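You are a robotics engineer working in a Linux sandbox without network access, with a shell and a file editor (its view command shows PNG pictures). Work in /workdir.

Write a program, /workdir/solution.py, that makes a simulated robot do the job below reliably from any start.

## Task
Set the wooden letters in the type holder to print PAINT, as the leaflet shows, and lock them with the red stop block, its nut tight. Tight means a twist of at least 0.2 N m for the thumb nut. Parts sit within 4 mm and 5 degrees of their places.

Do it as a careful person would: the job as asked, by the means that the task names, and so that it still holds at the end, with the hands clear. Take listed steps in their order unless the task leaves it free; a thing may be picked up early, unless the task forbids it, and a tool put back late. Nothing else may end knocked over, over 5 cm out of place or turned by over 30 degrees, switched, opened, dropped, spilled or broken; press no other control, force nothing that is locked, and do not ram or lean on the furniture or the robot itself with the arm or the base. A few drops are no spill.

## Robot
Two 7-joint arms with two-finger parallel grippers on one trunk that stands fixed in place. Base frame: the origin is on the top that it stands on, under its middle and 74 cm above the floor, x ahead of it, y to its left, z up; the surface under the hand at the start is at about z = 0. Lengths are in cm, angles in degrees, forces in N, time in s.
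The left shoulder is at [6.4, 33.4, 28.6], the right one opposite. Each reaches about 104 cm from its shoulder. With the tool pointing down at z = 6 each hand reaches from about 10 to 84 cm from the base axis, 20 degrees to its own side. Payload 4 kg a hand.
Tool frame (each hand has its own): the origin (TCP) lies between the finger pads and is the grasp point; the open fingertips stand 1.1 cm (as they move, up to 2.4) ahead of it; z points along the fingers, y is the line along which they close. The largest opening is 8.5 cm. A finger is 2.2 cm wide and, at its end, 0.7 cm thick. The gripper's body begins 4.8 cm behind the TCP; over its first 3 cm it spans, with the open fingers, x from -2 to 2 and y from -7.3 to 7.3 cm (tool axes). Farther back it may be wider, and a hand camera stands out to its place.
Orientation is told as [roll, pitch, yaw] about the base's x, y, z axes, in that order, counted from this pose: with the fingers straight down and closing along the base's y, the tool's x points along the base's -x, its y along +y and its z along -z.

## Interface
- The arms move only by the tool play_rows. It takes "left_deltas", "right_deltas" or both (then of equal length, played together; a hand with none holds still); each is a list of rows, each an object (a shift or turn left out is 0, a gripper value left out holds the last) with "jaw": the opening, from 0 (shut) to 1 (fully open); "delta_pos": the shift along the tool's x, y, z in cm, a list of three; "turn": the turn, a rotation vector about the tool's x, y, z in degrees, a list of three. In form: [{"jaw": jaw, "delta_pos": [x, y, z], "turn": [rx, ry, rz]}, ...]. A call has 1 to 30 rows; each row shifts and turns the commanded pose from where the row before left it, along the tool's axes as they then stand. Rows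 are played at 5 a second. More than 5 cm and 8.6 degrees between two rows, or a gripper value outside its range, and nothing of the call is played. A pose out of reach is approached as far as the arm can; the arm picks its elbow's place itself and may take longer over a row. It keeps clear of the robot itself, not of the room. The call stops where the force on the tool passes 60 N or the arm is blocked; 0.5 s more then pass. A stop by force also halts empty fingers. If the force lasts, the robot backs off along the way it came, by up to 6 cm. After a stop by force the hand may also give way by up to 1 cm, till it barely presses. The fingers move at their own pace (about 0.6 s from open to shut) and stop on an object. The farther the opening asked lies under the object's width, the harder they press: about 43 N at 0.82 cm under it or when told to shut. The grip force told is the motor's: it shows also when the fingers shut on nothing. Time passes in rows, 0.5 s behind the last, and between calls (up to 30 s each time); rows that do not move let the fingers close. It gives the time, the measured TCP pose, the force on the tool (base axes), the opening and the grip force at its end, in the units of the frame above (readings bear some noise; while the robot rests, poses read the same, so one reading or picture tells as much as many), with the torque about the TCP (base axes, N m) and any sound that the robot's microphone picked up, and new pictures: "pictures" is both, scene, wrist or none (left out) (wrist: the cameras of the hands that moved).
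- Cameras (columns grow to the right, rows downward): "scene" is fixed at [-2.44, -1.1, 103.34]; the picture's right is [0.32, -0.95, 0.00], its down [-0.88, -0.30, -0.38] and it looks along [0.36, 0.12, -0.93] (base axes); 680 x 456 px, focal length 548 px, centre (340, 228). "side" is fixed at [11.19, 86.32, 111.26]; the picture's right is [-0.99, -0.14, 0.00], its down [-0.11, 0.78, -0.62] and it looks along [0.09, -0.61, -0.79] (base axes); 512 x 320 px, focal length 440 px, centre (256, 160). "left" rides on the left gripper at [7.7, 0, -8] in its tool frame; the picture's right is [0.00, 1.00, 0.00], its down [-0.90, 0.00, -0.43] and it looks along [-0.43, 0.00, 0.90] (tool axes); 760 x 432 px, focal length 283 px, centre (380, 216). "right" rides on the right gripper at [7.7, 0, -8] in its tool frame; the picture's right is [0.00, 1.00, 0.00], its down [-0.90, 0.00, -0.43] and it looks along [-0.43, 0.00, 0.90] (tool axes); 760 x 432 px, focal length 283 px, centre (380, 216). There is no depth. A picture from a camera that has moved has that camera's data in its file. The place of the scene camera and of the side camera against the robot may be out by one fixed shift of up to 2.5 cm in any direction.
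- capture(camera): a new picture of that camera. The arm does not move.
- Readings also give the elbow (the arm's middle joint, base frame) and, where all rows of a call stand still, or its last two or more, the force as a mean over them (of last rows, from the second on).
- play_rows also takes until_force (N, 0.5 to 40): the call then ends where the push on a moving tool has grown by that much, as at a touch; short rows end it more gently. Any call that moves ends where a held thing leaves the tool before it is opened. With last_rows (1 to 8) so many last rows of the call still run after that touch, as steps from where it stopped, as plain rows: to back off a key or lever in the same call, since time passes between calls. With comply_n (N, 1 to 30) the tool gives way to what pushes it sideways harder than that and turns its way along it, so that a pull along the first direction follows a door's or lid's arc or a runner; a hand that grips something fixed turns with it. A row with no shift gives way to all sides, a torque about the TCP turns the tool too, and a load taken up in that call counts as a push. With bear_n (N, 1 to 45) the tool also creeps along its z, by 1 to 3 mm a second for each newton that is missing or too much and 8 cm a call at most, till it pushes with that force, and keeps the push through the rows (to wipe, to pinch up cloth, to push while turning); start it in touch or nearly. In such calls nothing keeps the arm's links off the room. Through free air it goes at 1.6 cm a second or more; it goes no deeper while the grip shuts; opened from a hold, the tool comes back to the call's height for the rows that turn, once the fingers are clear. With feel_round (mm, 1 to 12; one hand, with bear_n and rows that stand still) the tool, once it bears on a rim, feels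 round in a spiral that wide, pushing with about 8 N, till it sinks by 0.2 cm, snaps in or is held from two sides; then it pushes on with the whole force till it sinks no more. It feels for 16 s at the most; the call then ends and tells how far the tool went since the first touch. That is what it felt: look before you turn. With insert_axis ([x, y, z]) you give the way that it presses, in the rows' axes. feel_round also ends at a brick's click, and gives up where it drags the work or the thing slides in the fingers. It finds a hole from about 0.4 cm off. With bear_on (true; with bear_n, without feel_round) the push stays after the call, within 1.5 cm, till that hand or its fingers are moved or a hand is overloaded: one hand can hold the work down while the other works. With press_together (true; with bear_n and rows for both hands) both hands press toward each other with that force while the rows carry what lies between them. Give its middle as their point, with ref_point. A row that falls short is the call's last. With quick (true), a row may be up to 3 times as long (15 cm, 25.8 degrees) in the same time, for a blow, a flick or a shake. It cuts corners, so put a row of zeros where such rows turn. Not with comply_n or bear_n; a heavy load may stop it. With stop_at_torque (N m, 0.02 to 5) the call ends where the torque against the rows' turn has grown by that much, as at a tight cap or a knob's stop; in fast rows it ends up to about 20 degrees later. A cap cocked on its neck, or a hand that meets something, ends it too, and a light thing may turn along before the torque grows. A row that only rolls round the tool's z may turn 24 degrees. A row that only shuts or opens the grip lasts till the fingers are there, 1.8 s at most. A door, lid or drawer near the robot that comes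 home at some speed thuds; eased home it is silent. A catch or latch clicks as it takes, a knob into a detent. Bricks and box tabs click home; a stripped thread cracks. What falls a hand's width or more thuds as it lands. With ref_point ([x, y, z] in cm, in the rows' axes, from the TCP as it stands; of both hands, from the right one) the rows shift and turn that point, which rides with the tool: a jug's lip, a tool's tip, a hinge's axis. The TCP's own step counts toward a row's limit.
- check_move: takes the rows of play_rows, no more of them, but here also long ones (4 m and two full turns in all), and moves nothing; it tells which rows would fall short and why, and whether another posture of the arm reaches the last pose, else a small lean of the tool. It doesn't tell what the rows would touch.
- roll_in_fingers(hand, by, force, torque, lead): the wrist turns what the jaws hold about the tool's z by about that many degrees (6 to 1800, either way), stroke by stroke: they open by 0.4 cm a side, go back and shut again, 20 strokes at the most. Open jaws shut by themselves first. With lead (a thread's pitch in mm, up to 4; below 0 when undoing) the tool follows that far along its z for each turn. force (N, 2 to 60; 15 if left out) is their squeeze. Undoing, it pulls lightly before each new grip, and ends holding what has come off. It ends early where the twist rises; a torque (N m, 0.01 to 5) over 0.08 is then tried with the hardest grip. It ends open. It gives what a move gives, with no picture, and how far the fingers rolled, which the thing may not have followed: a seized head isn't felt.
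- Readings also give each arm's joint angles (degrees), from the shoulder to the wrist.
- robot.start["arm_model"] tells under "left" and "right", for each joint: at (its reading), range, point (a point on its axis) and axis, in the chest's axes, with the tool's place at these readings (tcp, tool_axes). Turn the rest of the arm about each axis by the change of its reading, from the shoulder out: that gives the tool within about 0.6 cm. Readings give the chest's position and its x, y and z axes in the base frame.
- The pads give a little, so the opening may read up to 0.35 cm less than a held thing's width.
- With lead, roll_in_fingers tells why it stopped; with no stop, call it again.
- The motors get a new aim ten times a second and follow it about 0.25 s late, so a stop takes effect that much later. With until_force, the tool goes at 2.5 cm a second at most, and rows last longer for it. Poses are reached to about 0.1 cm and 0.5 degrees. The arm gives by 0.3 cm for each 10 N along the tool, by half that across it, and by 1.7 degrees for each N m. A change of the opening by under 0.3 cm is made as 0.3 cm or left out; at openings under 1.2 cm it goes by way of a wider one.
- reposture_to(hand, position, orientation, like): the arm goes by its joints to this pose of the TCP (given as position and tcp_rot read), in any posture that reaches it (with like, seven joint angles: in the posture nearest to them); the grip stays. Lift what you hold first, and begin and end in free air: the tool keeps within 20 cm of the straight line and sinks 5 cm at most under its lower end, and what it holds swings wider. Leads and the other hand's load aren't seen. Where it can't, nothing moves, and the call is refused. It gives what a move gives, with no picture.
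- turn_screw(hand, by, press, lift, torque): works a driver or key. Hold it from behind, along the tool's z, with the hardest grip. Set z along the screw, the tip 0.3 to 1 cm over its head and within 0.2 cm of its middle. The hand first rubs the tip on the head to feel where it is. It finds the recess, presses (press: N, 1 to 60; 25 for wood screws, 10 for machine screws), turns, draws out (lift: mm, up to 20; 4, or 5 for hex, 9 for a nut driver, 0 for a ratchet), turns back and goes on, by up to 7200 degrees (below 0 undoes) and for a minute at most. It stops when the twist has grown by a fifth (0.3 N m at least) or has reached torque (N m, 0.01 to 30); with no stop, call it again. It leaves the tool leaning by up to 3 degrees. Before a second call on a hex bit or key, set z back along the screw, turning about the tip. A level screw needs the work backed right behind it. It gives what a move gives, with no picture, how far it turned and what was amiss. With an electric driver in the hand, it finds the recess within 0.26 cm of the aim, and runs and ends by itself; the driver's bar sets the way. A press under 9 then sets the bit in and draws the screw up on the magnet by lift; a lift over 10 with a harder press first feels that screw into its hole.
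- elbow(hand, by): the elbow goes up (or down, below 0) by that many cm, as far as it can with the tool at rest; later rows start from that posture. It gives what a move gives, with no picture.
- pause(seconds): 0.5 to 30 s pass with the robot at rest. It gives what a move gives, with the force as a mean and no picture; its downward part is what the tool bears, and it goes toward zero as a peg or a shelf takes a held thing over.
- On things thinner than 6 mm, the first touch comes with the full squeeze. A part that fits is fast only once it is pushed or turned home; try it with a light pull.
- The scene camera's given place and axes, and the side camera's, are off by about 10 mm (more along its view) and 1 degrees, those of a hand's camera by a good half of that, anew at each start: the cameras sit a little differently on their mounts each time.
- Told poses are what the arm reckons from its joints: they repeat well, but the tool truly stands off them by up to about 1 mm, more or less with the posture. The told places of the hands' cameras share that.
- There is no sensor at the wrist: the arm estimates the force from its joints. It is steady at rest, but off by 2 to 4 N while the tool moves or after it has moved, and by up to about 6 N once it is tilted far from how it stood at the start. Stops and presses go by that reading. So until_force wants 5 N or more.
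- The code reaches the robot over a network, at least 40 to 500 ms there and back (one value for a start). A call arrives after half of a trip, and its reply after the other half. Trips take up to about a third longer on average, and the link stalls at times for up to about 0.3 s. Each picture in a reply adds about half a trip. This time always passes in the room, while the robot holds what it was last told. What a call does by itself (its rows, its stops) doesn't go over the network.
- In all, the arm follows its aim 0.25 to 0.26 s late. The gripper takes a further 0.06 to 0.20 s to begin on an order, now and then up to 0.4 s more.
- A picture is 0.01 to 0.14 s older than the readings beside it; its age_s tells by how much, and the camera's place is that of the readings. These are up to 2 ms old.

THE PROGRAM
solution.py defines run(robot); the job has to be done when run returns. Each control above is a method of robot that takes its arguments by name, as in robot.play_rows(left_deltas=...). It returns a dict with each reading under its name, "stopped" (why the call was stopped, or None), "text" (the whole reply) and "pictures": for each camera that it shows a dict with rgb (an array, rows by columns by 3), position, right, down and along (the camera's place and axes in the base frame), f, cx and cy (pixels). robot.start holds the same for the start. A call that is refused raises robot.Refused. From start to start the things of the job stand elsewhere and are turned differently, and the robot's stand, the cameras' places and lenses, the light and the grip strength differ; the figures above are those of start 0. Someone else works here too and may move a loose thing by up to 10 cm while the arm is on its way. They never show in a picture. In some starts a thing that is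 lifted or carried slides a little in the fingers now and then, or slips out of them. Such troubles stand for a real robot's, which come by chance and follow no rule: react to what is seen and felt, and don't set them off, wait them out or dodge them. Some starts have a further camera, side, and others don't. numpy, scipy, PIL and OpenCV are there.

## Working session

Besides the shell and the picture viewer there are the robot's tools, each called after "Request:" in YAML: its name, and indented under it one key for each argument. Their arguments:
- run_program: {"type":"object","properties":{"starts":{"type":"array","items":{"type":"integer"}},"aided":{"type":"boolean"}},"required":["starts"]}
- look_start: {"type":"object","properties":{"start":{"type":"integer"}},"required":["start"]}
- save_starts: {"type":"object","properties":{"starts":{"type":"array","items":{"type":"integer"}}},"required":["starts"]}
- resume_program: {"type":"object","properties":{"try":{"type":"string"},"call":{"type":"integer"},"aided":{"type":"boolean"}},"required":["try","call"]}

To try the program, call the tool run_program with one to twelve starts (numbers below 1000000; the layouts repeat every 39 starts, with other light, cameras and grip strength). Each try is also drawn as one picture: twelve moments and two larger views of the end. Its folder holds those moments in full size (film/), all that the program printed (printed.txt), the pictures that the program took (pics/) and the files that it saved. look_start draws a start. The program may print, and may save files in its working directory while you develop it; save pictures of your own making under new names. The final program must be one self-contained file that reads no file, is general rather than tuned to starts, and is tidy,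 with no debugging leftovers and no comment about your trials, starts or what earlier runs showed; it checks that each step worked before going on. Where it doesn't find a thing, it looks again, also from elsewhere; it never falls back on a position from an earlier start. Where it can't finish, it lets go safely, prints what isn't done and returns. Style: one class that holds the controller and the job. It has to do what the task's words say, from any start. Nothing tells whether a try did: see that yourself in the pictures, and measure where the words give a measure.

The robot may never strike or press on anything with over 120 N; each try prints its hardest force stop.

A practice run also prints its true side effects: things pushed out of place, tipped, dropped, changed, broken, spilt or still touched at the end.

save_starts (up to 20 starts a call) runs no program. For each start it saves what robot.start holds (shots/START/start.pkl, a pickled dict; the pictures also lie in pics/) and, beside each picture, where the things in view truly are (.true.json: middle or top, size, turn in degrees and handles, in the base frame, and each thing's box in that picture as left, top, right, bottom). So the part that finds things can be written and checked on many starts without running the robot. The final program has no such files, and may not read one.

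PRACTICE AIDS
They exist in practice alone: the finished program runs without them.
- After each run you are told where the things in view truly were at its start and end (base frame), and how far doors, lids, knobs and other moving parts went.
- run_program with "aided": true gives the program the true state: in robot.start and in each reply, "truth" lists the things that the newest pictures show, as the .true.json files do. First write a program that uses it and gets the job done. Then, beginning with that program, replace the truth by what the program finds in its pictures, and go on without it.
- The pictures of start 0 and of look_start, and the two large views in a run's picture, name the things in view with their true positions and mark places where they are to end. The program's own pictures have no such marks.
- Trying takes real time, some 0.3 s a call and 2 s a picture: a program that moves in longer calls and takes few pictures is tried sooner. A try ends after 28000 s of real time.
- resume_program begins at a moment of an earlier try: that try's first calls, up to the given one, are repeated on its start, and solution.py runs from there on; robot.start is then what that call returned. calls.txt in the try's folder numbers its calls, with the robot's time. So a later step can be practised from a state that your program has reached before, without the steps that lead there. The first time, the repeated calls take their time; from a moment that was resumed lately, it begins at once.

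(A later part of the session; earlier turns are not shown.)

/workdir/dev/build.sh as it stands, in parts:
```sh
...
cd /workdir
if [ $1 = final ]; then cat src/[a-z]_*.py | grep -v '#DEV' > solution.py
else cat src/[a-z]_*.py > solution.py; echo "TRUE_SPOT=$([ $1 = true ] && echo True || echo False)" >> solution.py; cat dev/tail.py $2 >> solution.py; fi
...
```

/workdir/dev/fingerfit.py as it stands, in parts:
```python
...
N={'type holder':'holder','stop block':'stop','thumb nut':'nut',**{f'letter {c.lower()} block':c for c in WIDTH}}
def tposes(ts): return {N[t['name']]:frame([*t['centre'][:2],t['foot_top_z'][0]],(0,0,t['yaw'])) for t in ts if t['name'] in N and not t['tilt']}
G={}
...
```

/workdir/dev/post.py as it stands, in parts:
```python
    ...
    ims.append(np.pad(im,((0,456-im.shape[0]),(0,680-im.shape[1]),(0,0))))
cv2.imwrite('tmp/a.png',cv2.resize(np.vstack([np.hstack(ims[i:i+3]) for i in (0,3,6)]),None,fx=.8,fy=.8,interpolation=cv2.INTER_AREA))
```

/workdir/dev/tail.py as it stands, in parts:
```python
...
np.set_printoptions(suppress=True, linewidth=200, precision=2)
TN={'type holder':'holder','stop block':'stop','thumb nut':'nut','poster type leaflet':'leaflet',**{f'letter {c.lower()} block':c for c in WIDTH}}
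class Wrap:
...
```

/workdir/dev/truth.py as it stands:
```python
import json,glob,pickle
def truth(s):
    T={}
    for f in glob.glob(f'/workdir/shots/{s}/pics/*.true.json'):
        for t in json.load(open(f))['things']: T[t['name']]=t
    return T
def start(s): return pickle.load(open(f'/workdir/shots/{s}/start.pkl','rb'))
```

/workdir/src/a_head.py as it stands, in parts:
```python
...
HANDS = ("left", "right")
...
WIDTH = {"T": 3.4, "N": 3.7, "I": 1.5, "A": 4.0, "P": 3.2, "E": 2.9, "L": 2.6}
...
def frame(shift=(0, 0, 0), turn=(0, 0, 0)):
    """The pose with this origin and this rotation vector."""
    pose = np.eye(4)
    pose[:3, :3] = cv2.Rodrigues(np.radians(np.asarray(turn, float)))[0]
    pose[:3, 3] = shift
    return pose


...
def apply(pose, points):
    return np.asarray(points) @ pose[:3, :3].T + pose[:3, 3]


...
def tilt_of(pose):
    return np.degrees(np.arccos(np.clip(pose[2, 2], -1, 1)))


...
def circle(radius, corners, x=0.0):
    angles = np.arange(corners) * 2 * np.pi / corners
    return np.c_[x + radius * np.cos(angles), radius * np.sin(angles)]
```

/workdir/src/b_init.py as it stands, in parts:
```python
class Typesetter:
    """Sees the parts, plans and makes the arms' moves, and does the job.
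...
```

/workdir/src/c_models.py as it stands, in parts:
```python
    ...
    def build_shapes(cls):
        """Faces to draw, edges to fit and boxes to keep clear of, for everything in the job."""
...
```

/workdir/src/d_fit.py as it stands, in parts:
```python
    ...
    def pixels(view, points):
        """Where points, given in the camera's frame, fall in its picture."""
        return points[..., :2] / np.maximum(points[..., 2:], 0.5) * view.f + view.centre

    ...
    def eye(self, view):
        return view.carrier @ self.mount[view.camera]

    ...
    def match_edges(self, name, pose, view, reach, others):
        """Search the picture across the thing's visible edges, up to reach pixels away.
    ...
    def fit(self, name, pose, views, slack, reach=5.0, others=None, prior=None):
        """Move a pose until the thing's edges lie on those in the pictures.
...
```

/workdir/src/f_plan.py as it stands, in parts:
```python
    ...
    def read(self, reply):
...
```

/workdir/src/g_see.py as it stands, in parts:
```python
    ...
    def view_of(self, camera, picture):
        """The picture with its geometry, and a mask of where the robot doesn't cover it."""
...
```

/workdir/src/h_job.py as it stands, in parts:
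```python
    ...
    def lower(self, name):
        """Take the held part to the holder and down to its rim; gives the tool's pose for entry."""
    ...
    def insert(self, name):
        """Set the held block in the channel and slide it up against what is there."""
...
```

Request:
run_program:
  starts: [0]
  aided: true

```text
start 0: the program ran to its end; ended at 622 s after 285 calls; force stops 0; side effects: none; picture: runs/008_start0/film.png
truly, at the start (base frame, cm): type holder middle [34.5, 4.6, 1.7], turned -104.0 degrees; letter t block middle [46.1, 42.5, 1.5], turned -28.0 degrees; letter n block middle [15.4, 38.0, 1.2], turned -170.0 degrees; letter i block middle [39.0, 23.8, 1.8], turned 49.0 degrees; letter a block middle [51.1, 33.9, 1.2], turned -105.0 degrees; letter p block middle [20.9, 19.9, 1.2], turned -178.0 degrees; stop block middle [35.2, -31.1, 1.5], turned -105.0 degrees; thumb nut middle [44.1, -15.4, 0.7], turned -163.0 degrees; poster type leaflet middle [58.9, 4.9, 13.3], turned -89.0 degrees; letter e block middle [39.4, 33.1, 1.8], turned -93.0 degrees; letter board middle [35.0, 31.5, 0.3], turned -90.0 degrees; letter l block middle [30.5, 28.9, 1.8], turned -92.0 degrees; stop block board middle [34.3, -24.7, 0.3], turned -81.0 degrees; purple painting shirt middle [37.0, 74.1, 0.6], its own corners (two of the hem, then the upper outer ends) [[20.3, 51.0, 0.8], [53.6, 51.0, 0.3], [62.1, 85.5, 0.3], [11.8, 85.5, 0.8]], the middle of its top edge [37.0, 94.4, 0.6], 100% lying open
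truly, at the end (base frame, cm): type holder middle [34.5, 4.6, 1.7], turned -104.0 degrees; letter t block middle [36.8, 13.6, 2.1], turned -104.0 degrees; letter n block middle [35.9, 10.2, 2.1], turned -104.0 degrees; letter i block middle [35.3, 7.7, 2.1], turned 76.0 degrees; letter a block middle [34.6, 5.0, 2.1], turned -104.0 degrees; letter p block middle [33.7, 1.5, 2.1], turned -104.0 degrees; stop block middle [32.5, -2.9, 1.8], turned -104.0 degrees; thumb nut middle [32.3, -3.9, 3.4], turned -91.0 degrees; letter e block middle [39.4, 33.1, 1.8], turned -93.0 degrees; pink rag middle [25.9, -69.7, 1.8], its own corners [[25.6, -73.3, 0.1], [30.3, -61.7, 0.3], [28.6, -64.4, 2.5], [19.4, -80.8, 0.1]], 29% lying open; letter board middle [35.0, 31.5, 0.3], turned -90.0 degrees; letter l block middle [30.5, 28.9, 1.8], turned -92.0 degrees; purple painting shirt middle [37.0, 74.1, 0.6], its own corners (two of the hem, then the upper outer ends) [[20.3, 51.0, 0.8], [53.6, 51.0, 0.3], [62.1, 85.5, 0.3], [11.8, 85.5, 0.8]], the middle of its top edge [37.0, 94.4, 0.6], 100% lying open; orange painting shirt middle [33.0, 74.1, 0.2], its own corners (two of the hem, then the upper outer ends) [[16.3, 51.0, 0.2], [49.6, 51.0, 0.2], [58.2, 85.6, 0.2], [7.7, 85.6, 0.3]], the middle of its top edge [33.0, 94.4, 0.2], 100% lying open; stop block board middle [34.3, -24.7, 0.3], turned -81.0 degrees
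t
  held nut 1.0 [-0.13  0.05  0.15] [ 0.  -0.2  0. ]
  holder 0.78 [ 0.07  0.04 -0.08] [0.1 0.1 0. ]
#268 screw_on/lower/glide r 429.1 [32.39, -3.92, 6.85] [0.2, 0.4, -14.2] F [0.0, 1.7, -1.1] w 2.6  
#269 lower/aim/picture right
  held nut 0.96 [ 0.02  0.   -0.02] [-0.1  0.1 -0. ]
  holder 0.59 [-0.04 -0.02  0.05] [ 0.1 -0.2  0.4]
#270 lower/rise/glide r 430.7 [32.4, -3.97, 11.38] [0.2, 0.4, -14.2] F [-1.6, -0.1, -1.0] w 2.6  
#271 find/look_at/travel r 432.8 [36.82, 1.68, 18.51] [-0.4, 25.2, -45.2] F [0.2, -0.1, -1.7] w 2.6 [25, 32, -11, 93, -21, 62, 111] 
#272 find/look_at/picture right
  spot ['holder', 'L', 'E']
#273 lower/carry/travel r 435.2 [32.4, -3.88, 10.82] [0.1, 0.4, -13.9] F [1.3, 1.6, 1.9] w 2.6 [47, 27, 0, 113, 0, 40, 119] 
#274 lower/aim/picture right
  held nut 0.97 [-0.06  0.01  0.06] [-0.  -0.2 -0. ]
  holder 0.66 [-0.05  0.   -0.02] [ 0.1  0.1 -0.2]
#275 screw_on/lower/glide r 437.4 [32.33, -3.94, 7.01] [0.1, 0.5, -14.0] F [0.5, 1.7, 1.6] w 2.6  
#276 lower/aim/picture right
  held nut 0.9 [ 0.05 -0.   -0.05] [-0.1  0.2 -0. ]
  holder 0.6 [-0.08  0.01  0.05] [ 0.  -0.2  0.3]
#277 <module>/screw_on/glide r 438.8 [32.33, -3.84, 6.73] [0.4, 0.0, -14.0] F [-0.4, 0.6, 2.3] w 2.6  
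#278 <module>/screw_on/glide r 441.0 [32.26, -3.9, 6.16] [0.4, 0.1, -14.0] F [0.9, 0.1, 2.7] w 2.6  stopped in row 7 (right hand): touch
#279 <module>/screw_on/tighten r 506.0 [32.27, -3.88, 5.82] [-0.6, 0.0, 36.1] F [-0.5, 0.7, 0.7] w 3.88 [82, 41, 49, 117, -46, 43, -148] fingers rolled: 1030.0 | strokes: 6
#280 <module>/screw_on/tighten r 578.4 [32.26, -3.91, 5.58] [0.0, 0.4, 5.8] F [0.1, -0.2, 2.2] w 3.88 [82, 43, 52, 117, -49, 45, -174] fingers rolled: 930.0 | strokes: 6
#281 <module>/screw_on/tighten r 614.2 [32.32, -3.89, 5.51] [0.4, 0.0, 163.9] F [0.1, 2.3, -0.2] w 3.92 [55, 34, 9, 116, -10, 31, -54] fingers rolled: 193.0 | strokes: 4 | stopped: the twist at the wrist rose to the torque asked for
#282 tighten/withdraw/glide r 615.9 [32.34, -3.8, 12.6] [0.3, 0.0, 163.9] F [0.9, 1.2, -0.2] w 3.92  
#283 <module>/inspect/picture right
  holder 0.89 [-0.09  0.13 -0.15] [ 0.2 -0.2 -0.6]
  inspect nut [0.07 0.03 0.09] [-1.  -0.2  0.4]
#284 _run_code/<module>/travel r 619.1 [45.01, -26.13, 23.93] [-1.4, -1.2, 157.9] F [-0.3, 2.2, 2.1] w 3.92 [13, 16, 6, 101, -4, 64, -28] 
#285 _run_code/<module>/travel r 621.8 [37.19, -51.07, 36.02] [-0.1, 0.0, 150.2] F [1.1, 0.7, 1.1] w 3.92 [-28, 6, 3, 90, 0, 84, 1] 
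PAINT is set and locked.
cpu 29 t 621.8 calls 285 setbacks 5
```

View /workdir/runs/008_start0/film.png

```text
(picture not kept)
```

```bash
cd /workdir; sed 's/<module>\///; s/_run_code\///' runs/008_start0/printed.txt | cut -c1-190 | head -110; grep -n "Setback\|inspect " runs/008_start0/printed.txt; du -sh runs/008_start0; ls runs/008_start0 | wc -l
```

```text
  spot []
  spot []
  spot ['holder', 'T', 'I', 'A', 'stop', 'nut', 'E', 'L']
  spot ['holder', 'T', 'I', 'A', 'E', 'L']
#1 survey/rise/glide l 3.2 [43.46, 38.25, 35.99] [0.2, -0.2, 0.0] F [1.2, 1.2, -0.9] w 8.53  
#2 survey/rise/glide r 5.5 [45.8, -3.96, 35.95] [0.1, 0.0, 0.0] F [1.2, 0.1, 1.7] w 8.53  
#3 survey/choose_rest/travel r 13.7 [37.14, -51.0, 36.0] [0.1, 0.1, 150.0] F [1.2, 0.7, 1.4] w 8.53 [-28, 6, 3, 90, 0, 84, 0] 
#4 choose_rest/travel/travel r 14.7 [37.16, -50.99, 35.99] [0.1, 0.1, 150.0] F [1.2, 0.7, 1.5] w 8.53 [-28, 6, 3, 90, 0, 84, 0] 
#5 survey/choose_rest/travel l 19.5 [40.87, 45.36, 34.64] [-2.6, -1.2, -74.6] F [2.1, 0.6, -1.0] w 8.53 [8, 11, 35, 89, -7, 85, -78] 
#6 survey/choose_rest/travel l 24.3 [37.16, 50.98, 35.98] [-0.1, -0.2, -150.2] F [1.0, -0.1, 0.7] w 8.53 [-26, 6, 5, 90, 0, 84, 1] 
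#7 survey/look_at/travel l 27.5 [31.87, 7.71, 32.83] [-0.4, 26.1, 135.0] F [2.8, 1.5, 0.4] w 8.53 [13, -11, -24, 117, -9, 47, 11] 
#8 survey/look_at/picture left
  spot ['holder', 'T', 'I', 'A', 'P', 'stop', 'nut', 'L', 'E']
#9 approach/travel l 31.4 [47.95, 42.41, 12.44] [1.7, -7.7, 152.4] F [0.7, 1.3, 3.7] w 8.53 [-9, 33, 2, 98, 3, 56, 36] 
#10 approach/picture left
  spot ['holder', 'T', 'I', 'A', 'P', 'E', 'L']
#11 pick/set_jaws l 34.0 [47.98, 42.32, 12.45] [1.5, -7.8, 152.4] F [1.6, -0.8, 1.3] w 5.72  
#12 pick/glide l 35.5 [46.97, 42.68, 6.57] [4.6, -8.3, 151.8] F [0.3, 0.8, 2.9] w 5.72  
#13 pick/picture left
#14 pick/set_jaws l 37.1 [46.95, 42.68, 6.56] [4.5, -8.3, 151.8] F [0.1, 0.8, 2.6] w 8.53  
Setback: the T is no longer where it was
#15 recover/withdraw/glide l 38.9 [48.14, 42.68, 13.46] [4.5, -8.3, 151.9] F [2.2, 0.6, 0.5] w 8.53  
#16 approach/travel l 40.3 [47.96, 42.62, 12.27] [4.2, -8.1, 151.9] F [1.4, 0.3, 2.2] w 8.53 [-12, 35, 0, 96, 2, 58, 38] 
#17 approach/picture left
  spot ['holder', 'T', 'I', 'A', 'P', 'E', 'L']
#18 approach/travel l 42.7 [53.21, 43.82, 12.2] [0.4, -0.7, 147.1] F [0.8, 1.7, 0.4] w 8.53 [-13, 35, 0, 93, 0, 52, 46] 
#19 approach/picture left
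  spot ['T', 'I', 'A', 'P', 'E', 'L']
#20 pick/set_jaws l 45.1 [53.18, 43.8, 12.23] [0.4, -0.7, 146.6] F [-1.7, 1.3, 0.2] w 5.72  
#21 pick/glide l 46.5 [53.03, 43.83, 6.34] [-0.5, -0.6, 147.1] F [2.7, 1.3, 0.8] w 5.72  
#22 pick/picture left
#23 pick/glide l 48.1 [52.96, 43.66, 5.33] [0.0, -1.6, 146.6] F [0.5, 0.7, 2.7] w 5.72  
#24 pick/glide l 50.6 [53.16, 43.8, 3.16] [0.0, -1.6, 146.6] F [3.0, -0.8, 1.4] w 5.72  
#25 pick/set_jaws l 51.9 [53.15, 43.79, 3.19] [0.0, -1.6, 146.6] F [3.0, 0.0, 1.2] w 4.8  
#26 pick/rise/glide l 53.4 [53.1, 43.8, 8.73] [0.0, -1.7, 146.6] F [2.1, 0.8, 0.2] w 4.8  
#27 lower/carry/travel l 55.6 [53.14, 43.84, 23.8] [-0.1, -1.6, 146.6] F [1.3, 1.9, 0.0] w 4.8 [-13, 28, -1, 83, 2, 70, 45] 
#28 lower/carry/travel l 58.5 [36.85, 13.06, 8.61] [0.4, -0.2, 75.6] F [1.5, 1.9, 1.0] w 4.8 [32, 28, -2, 119, 2, 34, 70] 
#29 lower/aim/picture left
  held T 0.84 [ 0.01 -0.04  0.01] [-0.2  1.5 -0. ]
  holder 1.0 [ 0.06  0.   -0.08] [ 0.1 -0.   0.6]
#30 insert/lower/glide l 60.5 [36.64, 12.97, 5.49] [-0.2, -1.2, 76.2] F [0.8, -0.1, 2.6] w 4.8  
#31 lower/aim/picture left
  held T 0.93 [ 0.04  0.   -0.05] [-0.1 -0.8 -0.1]
  holder 0.9 [-0.02  0.    0.01] [ 0.1 -0.1 -0.1]
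#32 insert/glide l 61.7 [36.69, 13.12, 5.34] [-0.1, -1.2, 75.7] F [1.7, 0.6, 1.1] w 4.8  
#33 insert/glide l 64.7 [36.71, 13.09, 4.11] [0.0, -0.9, 75.9] F [2.0, 1.3, 2.4] w 4.8  stopped in row 10 (left hand): touch
#34 insert/glide l 68.0 [36.87, 13.52, 4.15] [0.3, -0.7, 75.9] F [1.2, 2.4, 2.3] w 4.8  stopped in row 11 (left hand): touch
#35 insert/release/set_jaws l 69.0 [37.01, 13.44, 4.14] [-0.2, -1.0, 76.4] F [1.1, -0.3, 0.6] w 5.68  
#36 release/withdraw/glide l 70.7 [36.96, 13.41, 11.19] [-0.3, -0.9, 76.5] F [2.4, 0.4, -0.7] w 5.68  
#37 inspect/picture left
  holder 1.0 [ 0.05 -0.08 -0.02] [ 0.1 -0.  -0.1]
  inspect T [0.07 0.02 0.04] [ 0.5 -0.2  0.2]
#38 approach/travel l 75.6 [31.39, 29.47, 8.46] [18.2, 11.5, 46.2] F [4.0, -1.9, -0.1] w 5.68 [0, 32, -13, 120, 9, 51, 116] 
#39 approach/travel l 78.8 [21.72, 39.05, 9.63] [0.2, 39.8, 10.4] F [1.6, -0.2, 0.5] w 5.68 [-35, 40, -27, 121, 17, 64, 164] 
#40 approach/set_jaws l 80.1 [21.74, 39.08, 9.64] [0.2, 40.1, 10.1] F [2.1, 0.2, 2.5] w 8.48  
#41 approach/picture left
  spot ['N', 'P']
#42 pick/set_jaws l 83.2 [21.74, 39.08, 9.64] [0.2, 40.1, 10.1] F [2.1, 0.1, 2.5] w 5.68  
#43 pick/glide l 84.7 [18.14, 38.44, 5.05] [0.2, 39.7, 10.1] F [4.4, 2.2, 3.5] w 5.68  
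#44 pick/picture left
#45 pick/glide l 85.9 [17.51, 38.28, 4.3] [0.9, 39.8, 10.1] F [2.0, -1.0, 3.6] w 5.68  
#46 pick/glide l 88.5 [16.19, 38.24, 2.51] [1.5, 39.4, 10.4] F [3.9, -0.7, 3.5] w 5.68  
#47 pick/set_jaws l 89.7 [16.21, 38.24, 2.53] [1.5, 39.4, 10.4] F [4.0, -0.4, 3.0] w 4.8  
#48 pick/rise/glide l 91.2 [16.33, 38.25, 8.03] [1.6, 39.3, 10.5] F [3.4, -0.9, 0.4] w 4.8  
#49 carry/travel l 95.1 [22.46, 8.55, 7.12] [0.5, 39.8, 45.3] F [0.3, 0.7, 3.7] w 4.8 [0, 42, -26, 130, -36, 34, 146] 
#50 put_down/glide l 99.9 [22.41, 8.6, 2.57] [0.6, 39.8, 45.3] F [1.7, 0.5, 4.2] w 4.8  stopped in row 19 (left hand): touch
#51 put_down/release/set_jaws l 101.0 [22.4, 8.6, 2.56] [0.6, 39.8, 45.3] F [1.5, 0.5, 3.4] w 5.68  
#52 release/withdraw/glide l 102.7 [25.64, 11.76, 7.98] [0.6, 39.8, 45.4] F [1.1, 0.3, 4.0] w 5.68  
#53 approach/travel l 105.7 [22.9, 11.83, 8.06] [9.8, 16.7, 45.5] F [-0.3, -0.2, 0.7] w 5.68 [26, 28, -11, 127, -16, 38, 113] 
#54 approach/travel l 108.3 [22.03, 8.03, 12.17] [0.1, 0.1, 44.9] F [1.6, 2.1, -1.5] w 5.68 [55, 16, -2, 129, 1, 35, 77] 
#55 approach/set_jaws l 109.6 [22.02, 8.02, 12.16] [0.1, 0.1, 44.9] F [1.6, 2.1, -1.6] w 8.48  
#56 approach/picture left
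  spot ['holder', 'N', 'I', 'P', 'L', 'E']
#57 pick/set_jaws l 111.8 [22.02, 8.03, 12.15] [0.1, 0.1, 44.9] F [1.7, 1.9, -1.6] w 5.68  
#58 pick/glide l 113.3 [21.91, 7.94, 6.36] [0.0, -0.7, 45.3] F [1.5, 1.6, 3.0] w 5.68  
#59 pick/picture left
#60 pick/glide l 114.6 [21.93, 8.01, 5.3] [-0.1, -0.6, 44.8] F [2.1, 2.0, 0.5] w 5.68  
#61 pick/glide l 117.0 [21.91, 7.97, 3.15] [-1.2, -0.6, 44.8] F [0.6, 0.0, 1.7] w 5.68  
#62 pick/set_jaws l 118.3 [21.91, 7.97, 3.17] [-1.1, -0.6, 44.8] F [0.0, 1.4, 2.3] w 4.8  
#63 pick/rise/glide l 119.8 [21.89, 7.98, 8.65] [-1.2, -0.7, 44.9] F [1.8, 2.9, -0.6] w 4.8  
#64 lower/carry/travel l 121.7 [35.93, 9.45, 8.71] [-0.6, -0.3, 75.7] F [1.4, 0.7, -0.3] w 4.8 [37, 28, -2, 117, 2, 34, 64] 
#65 lower/aim/picture left
  held N 0.86 [ 0.1  -0.01 -0.05] [-0.3  0.8  0.2]
  holder 0.98 [ 0.1   0.01 -0.13] [ 0.1 -0.   0.3]
#66 insert/lower/glide l 123.7 [35.79, 9.53, 5.47] [-0.8, -0.7, 76.1] F [0.0, 1.1, 0.8] w 4.8  
#67 lower/aim/picture left
  held N 0.8 [ 0.03  0.   -0.03] [0.  0.1 0.1]
  holder 0.9 [-0.02  0.09 -0.01] [ 0.1 -0.1 -0.1]
#68 insert/glide l 125.1 [35.84, 9.64, 5.34] [-0.5, -1.1, 76.6] F [3.3, -0.6, 2.5] w 4.8  
#69 insert/glide l 127.2 [35.87, 9.66, 4.74] [-1.0, -1.3, 76.1] F [0.2, 0.8, 1.7] w 4.8  stopped in row 7 (left hand): touch
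#70 insert/glide l 129.9 [35.87, 9.63, 4.67] [-0.4, -1.7, 76.3] F [-1.5, 1.1, -0.6] w 4.8  
#71 insert/glide l 131.0 [35.86, 9.64, 4.63] [-0.9, -1.2, 76.0] F [-0.9, 2.6, 0.3] w 4.8  
#72 insert/glide l 132.7 [35.88, 9.6, 4.22] [-0.4, -1.2, 75.9] F [-2.2, 2.2, -0.6] w 4.8  stopped in row 5 (left hand): touch
#73 insert/glide l 135.4 [35.99, 10.16, 4.21] [-0.9, -1.4, 76.4] F [-2.2, 0.7, 0.4] w 4.8  stopped in row 10 (left hand): touch
#74 insert/release/set_jaws l 136.5 [36.21, 10.13, 4.25] [-1.4, -1.1, 76.8] F [1.5, 0.9, 0.9] w 5.68  
#75 release/withdraw/glide l 138.2 [36.01, 10.02, 11.27] [-1.5, -1.1, 76.8] F [-0.1, 1.1, -1.4] w 5.68  
#76 inspect/picture left
  holder 1.0 [ 0.06 -0.01 -0.02] [ 0.1 -0.  -0. ]
  inspect N [0.15 0.09 0.34] [ 2.6  0.6 -1.2]
Setback: the N doesn't sit in its place
#77 approach/travel l 140.3 [35.58, 10.02, 13.34] [-2.7, -0.9, 75.0] F [2.6, -0.3, 0.1] w 5.68 [41, 22, 2, 117, 2, 40, 65] 
#78 approach/set_jaws l 141.5 [35.59, 10.03, 13.34] [-2.7, -0.9, 75.0] F [2.8, -0.4, 0.1] w 8.48  
#79 approach/picture left
  spot ['holder', 'N', 'I', 'A', 'P', 'L', 'E']
#80 pick/set_jaws l 144.0 [35.59, 10.03, 13.33] [-2.7, -0.9, 75.0] F [2.7, -0.4, 0.1] w 5.68  
#81 pick/glide l 145.7 [36.18, 10.1, 7.35] [0.4, -0.5, 76.3] F [0.2, 0.3, 0.4] w 5.68  
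#82 pick/picture left
#83 pick/glide l 146.9 [35.94, 10.05, 6.37] [-0.9, -0.6, 75.7] F [1.2, 0.8, 1.0] w 5.68  
#84 pick/glide l 149.5 [36.05, 10.19, 4.07] [-1.1, -0.2, 75.7] F [2.4, 0.7, 2.9] w 5.68  
#85 pick/set_jaws l 150.6 [36.04, 10.23, 4.12] [-1.0, -0.1, 75.3] F [-1.4, 0.3, 3.2] w 4.8  
21:Setback: the T is no longer where it was
52:  inspect T [0.07 0.02 0.04] [ 0.5 -0.2  0.2]
99:  inspect N [0.15 0.09 0.34] [ 2.6  0.6 -1.2]
100:Setback: the N doesn't sit in its place
127:  inspect N [0.1  0.11 0.29] [ 3.1  0.6 -1.1]
128:Setback: the N doesn't sit in its place
155:  inspect N [0.06 0.08 0.26] [ 2.   0.9 -0.8]
191:  inspect I [0.51 0.04 0.1 ] [ 1.4 -5.2 -0.6]
192:Setback: the I doesn't sit in its place
219:  inspect I [0.05 0.02 0.04] [ 1.1  0.5 -0.9]
251:  inspect A [0.01 0.03 0.04] [1.3 0.3 0.1]
280:  inspect P [-0.12 -0.19  0.17] [-5.5  2.9 -0.4]
281:Setback: the P doesn't sit in its place
311:  inspect P [-0.03  0.04  0.07] [0.9 0.5 0.4]
338:  inspect stop [ 0.12 -0.02  0.15] [ 0.3 -2.9  0.1]
378:  inspect nut [0.07 0.03 0.09] [-1.  -0.2  0.4]
68M	runs/008_start0
74
```

```bash
cd /workdir && cat > dev/off.py <<'E'
# offline helpers: exec(open('dev/off.py').read())
import sys;sys.path.insert(0,'dev')
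import pickle,glob,time,os
from truth import *
exec(''.join(open(f).read() for f in sorted(glob.glob('src/[a-z]_*.py'))))
np.set_printoptions(suppress=True,linewidth=200,precision=2)
cv2.setNumThreads(1)
TN={'type holder':'holder','stop block':'stop','thumb nut':'nut','poster type leaflet':'leaflet',**{f'letter {c.lower()} block':c for c in WIDTH}}
SH=Typesetter.build_shapes()
def load(f):
    D=pickle.load(open(f,'rb'));s=Typesetter.__new__(Typesetter);s.shapes=SH
    s.__dict__.update({k:v for k,v in D.items() if k not in('pic','truth','camera')})
    s.finger_views={h:[0]*9 for h in HANDS};s.last_seen={};s.bare=set();s.tried=[]
    p=dict(D['pic']);p['rgb']=cv2.imdecode(p['rgb'],1)
    if os.path.exists(os.path.dirname(f)+'/table.pk'): s.table_samples=pickle.load(open(os.path.dirname(f)+'/table.pk','rb'))
    v=s.view_of(D['camera'],p);v.truth=D['truth'];return s,v
def tposes(ts,maxtilt=1):
    R={}
    for t in ts:
        n=TN.get(t['name'])
        if n=='leaflet': R[n]=frame([*t['centre'][:2],0],(0,0,t['yaw']))@frame((0,-9.65,.55),(60,0,0))
        elif n and t['tilt']<=maxtilt: R[n]=frame([*t['centre'][:2],t['foot_top_z'][0]],(0,0,t['yaw']))
    return R
def overlay(s,v,items,crop=None,z=3,others=None,size=None):
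    im=cv2.resize(np.clip(v.rgb,0,255).astype(np.uint8)[...,::-1],None,fx=z,fy=z,interpolation=cv2.INTER_CUBIC);A=[]
    for n,P in items:
        pts,g,off,w=s.match_edges(n,P,v,2,s.things if others is None else others);at=s.pixels(v,pts);A.append(s.pixels(v,apply(inv(s.eye(v))@P,s.shapes[n].corners)))
        for a,o,ww in zip(at,off,w): cv2.circle(im,tuple(np.int32(((a+.5)*z-.5)*16).tolist()),24,(0,255,0) if abs(o)<.8 and ww>.2 else (0,0,255) if ww>.2 else (255,0,0),-1,cv2.LINE_AA,4)
    if crop:
        A=np.vstack(A);lo=np.clip(A.min(0)-crop,0,2*v.centre-10).astype(int)*z;hi=np.maximum(A.max(0)+crop,10).astype(int)*z;im=im[lo[1]:hi[1],lo[0]:hi[0]]
    if size: k=size/max(im.shape[:2]);im=cv2.resize(im,None,fx=k,fy=k,interpolation=cv2.INTER_AREA if k<1 else cv2.INTER_LINEAR)
    return np.ascontiguousarray(im)
def sheet(ims,cols,out='tmp/a.png',labels=None):
    H=max(i.shape[0] for i in ims);W=max(i.shape[1] for i in ims)
    ims=[np.ascontiguousarray(np.pad(i,((0,H-i.shape[0]+2),(0,W-i.shape[1]+2),(0,0)))) for i in ims]
    for i,l in zip(ims,labels or []):
        for k,t in enumerate(l.split('\n')): cv2.putText(i,t,(2,12+13*k),0,.42,(0,0,0),3);cv2.putText(i,t,(2,12+13*k),0,.42,(0,255,255),1)
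    while len(ims)%cols: ims.append(np.zeros_like(ims[0]))
    cv2.imwrite(out,np.vstack([np.hstack(ims[i:i+cols]) for i in range(0,len(ims),cols)]))
E
python - <<'E'
exec(open('dev/off.py').read())
ims=[];L=[]
fs=sorted(glob.glob('runs/008_start0/v*'))
import re
log=open('runs/008_start0/printed.txt').read()
for m in re.finditer(r'#(\d+) \S*inspect/picture (\w+)\n.*\n  inspect (\w+)',log):
    s,v=load(f'runs/008_start0/v{int(m[1]):03d}_{m[2]}.pkl');n=m[3]
    T=tposes(v.truth,9)
    P,q=s.fit(n,s.things[n],[v],(1,1,1,5,5,5),others=s.things)
    t=[t for t in v.truth if TN.get(t['name'])==n][0]
    print(m[1],n,q,(P-T[n])[:3,3],tilt_of(P),t['tilt'],t['foot_top_z'])
    ims.append(overlay(s,v,[(n,P)],15,size=380));L.append(m[1]+n)
sheet(ims,4,labels=L)
E
```

```text
37 T 0.954823474397122 [ 0.21 -0.01 -0.01] 0.5532676583506907 0 [0.9, 3.2]
76 N 0.8777777777777778 [ 0.3  -0.06  0.29] 2.9283110497062363 0 [0.9, 3.2]
96 N 0.8111111111111111 [-0.   -0.1   0.34] 3.8217912895551245 0 [0.9, 3.2]
116 N 0.8777777777777778 [ 0.24 -0.11  0.23] 2.4033761168126024 0 [0.9, 3.2]
145 I 0.5166666666666667 [ 0.29 -0.12  0.11] 5.191537484189117 0 [0.9, 3.2]
165 I 0.85 [0.28 0.01 0.  ] 1.4650398397372668 0 [0.9, 3.2]
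190 A 0.9710144927536232 [ 0.22 -0.02 -0.01] 1.6062588699557483 0 [0.9, 3.2]
212 P 0.6939088820498817 [-0.22  0.16  0.02] 5.547070361224048 0 [0.9, 3.2]
235 P 0.4874640829100901 [-0.2   0.24  0.15] 7.5835932737562315 0 [0.9, 3.2]
255 stop 0.8833333333333333 [-0.1  -0.15  0.01] 2.9475611221328033 0 [0.9, 2.7]
283 nut 1.0 [-0.09  0.04 -0.09] 0.7553438869811522 0 [2.7, 4.1]
```

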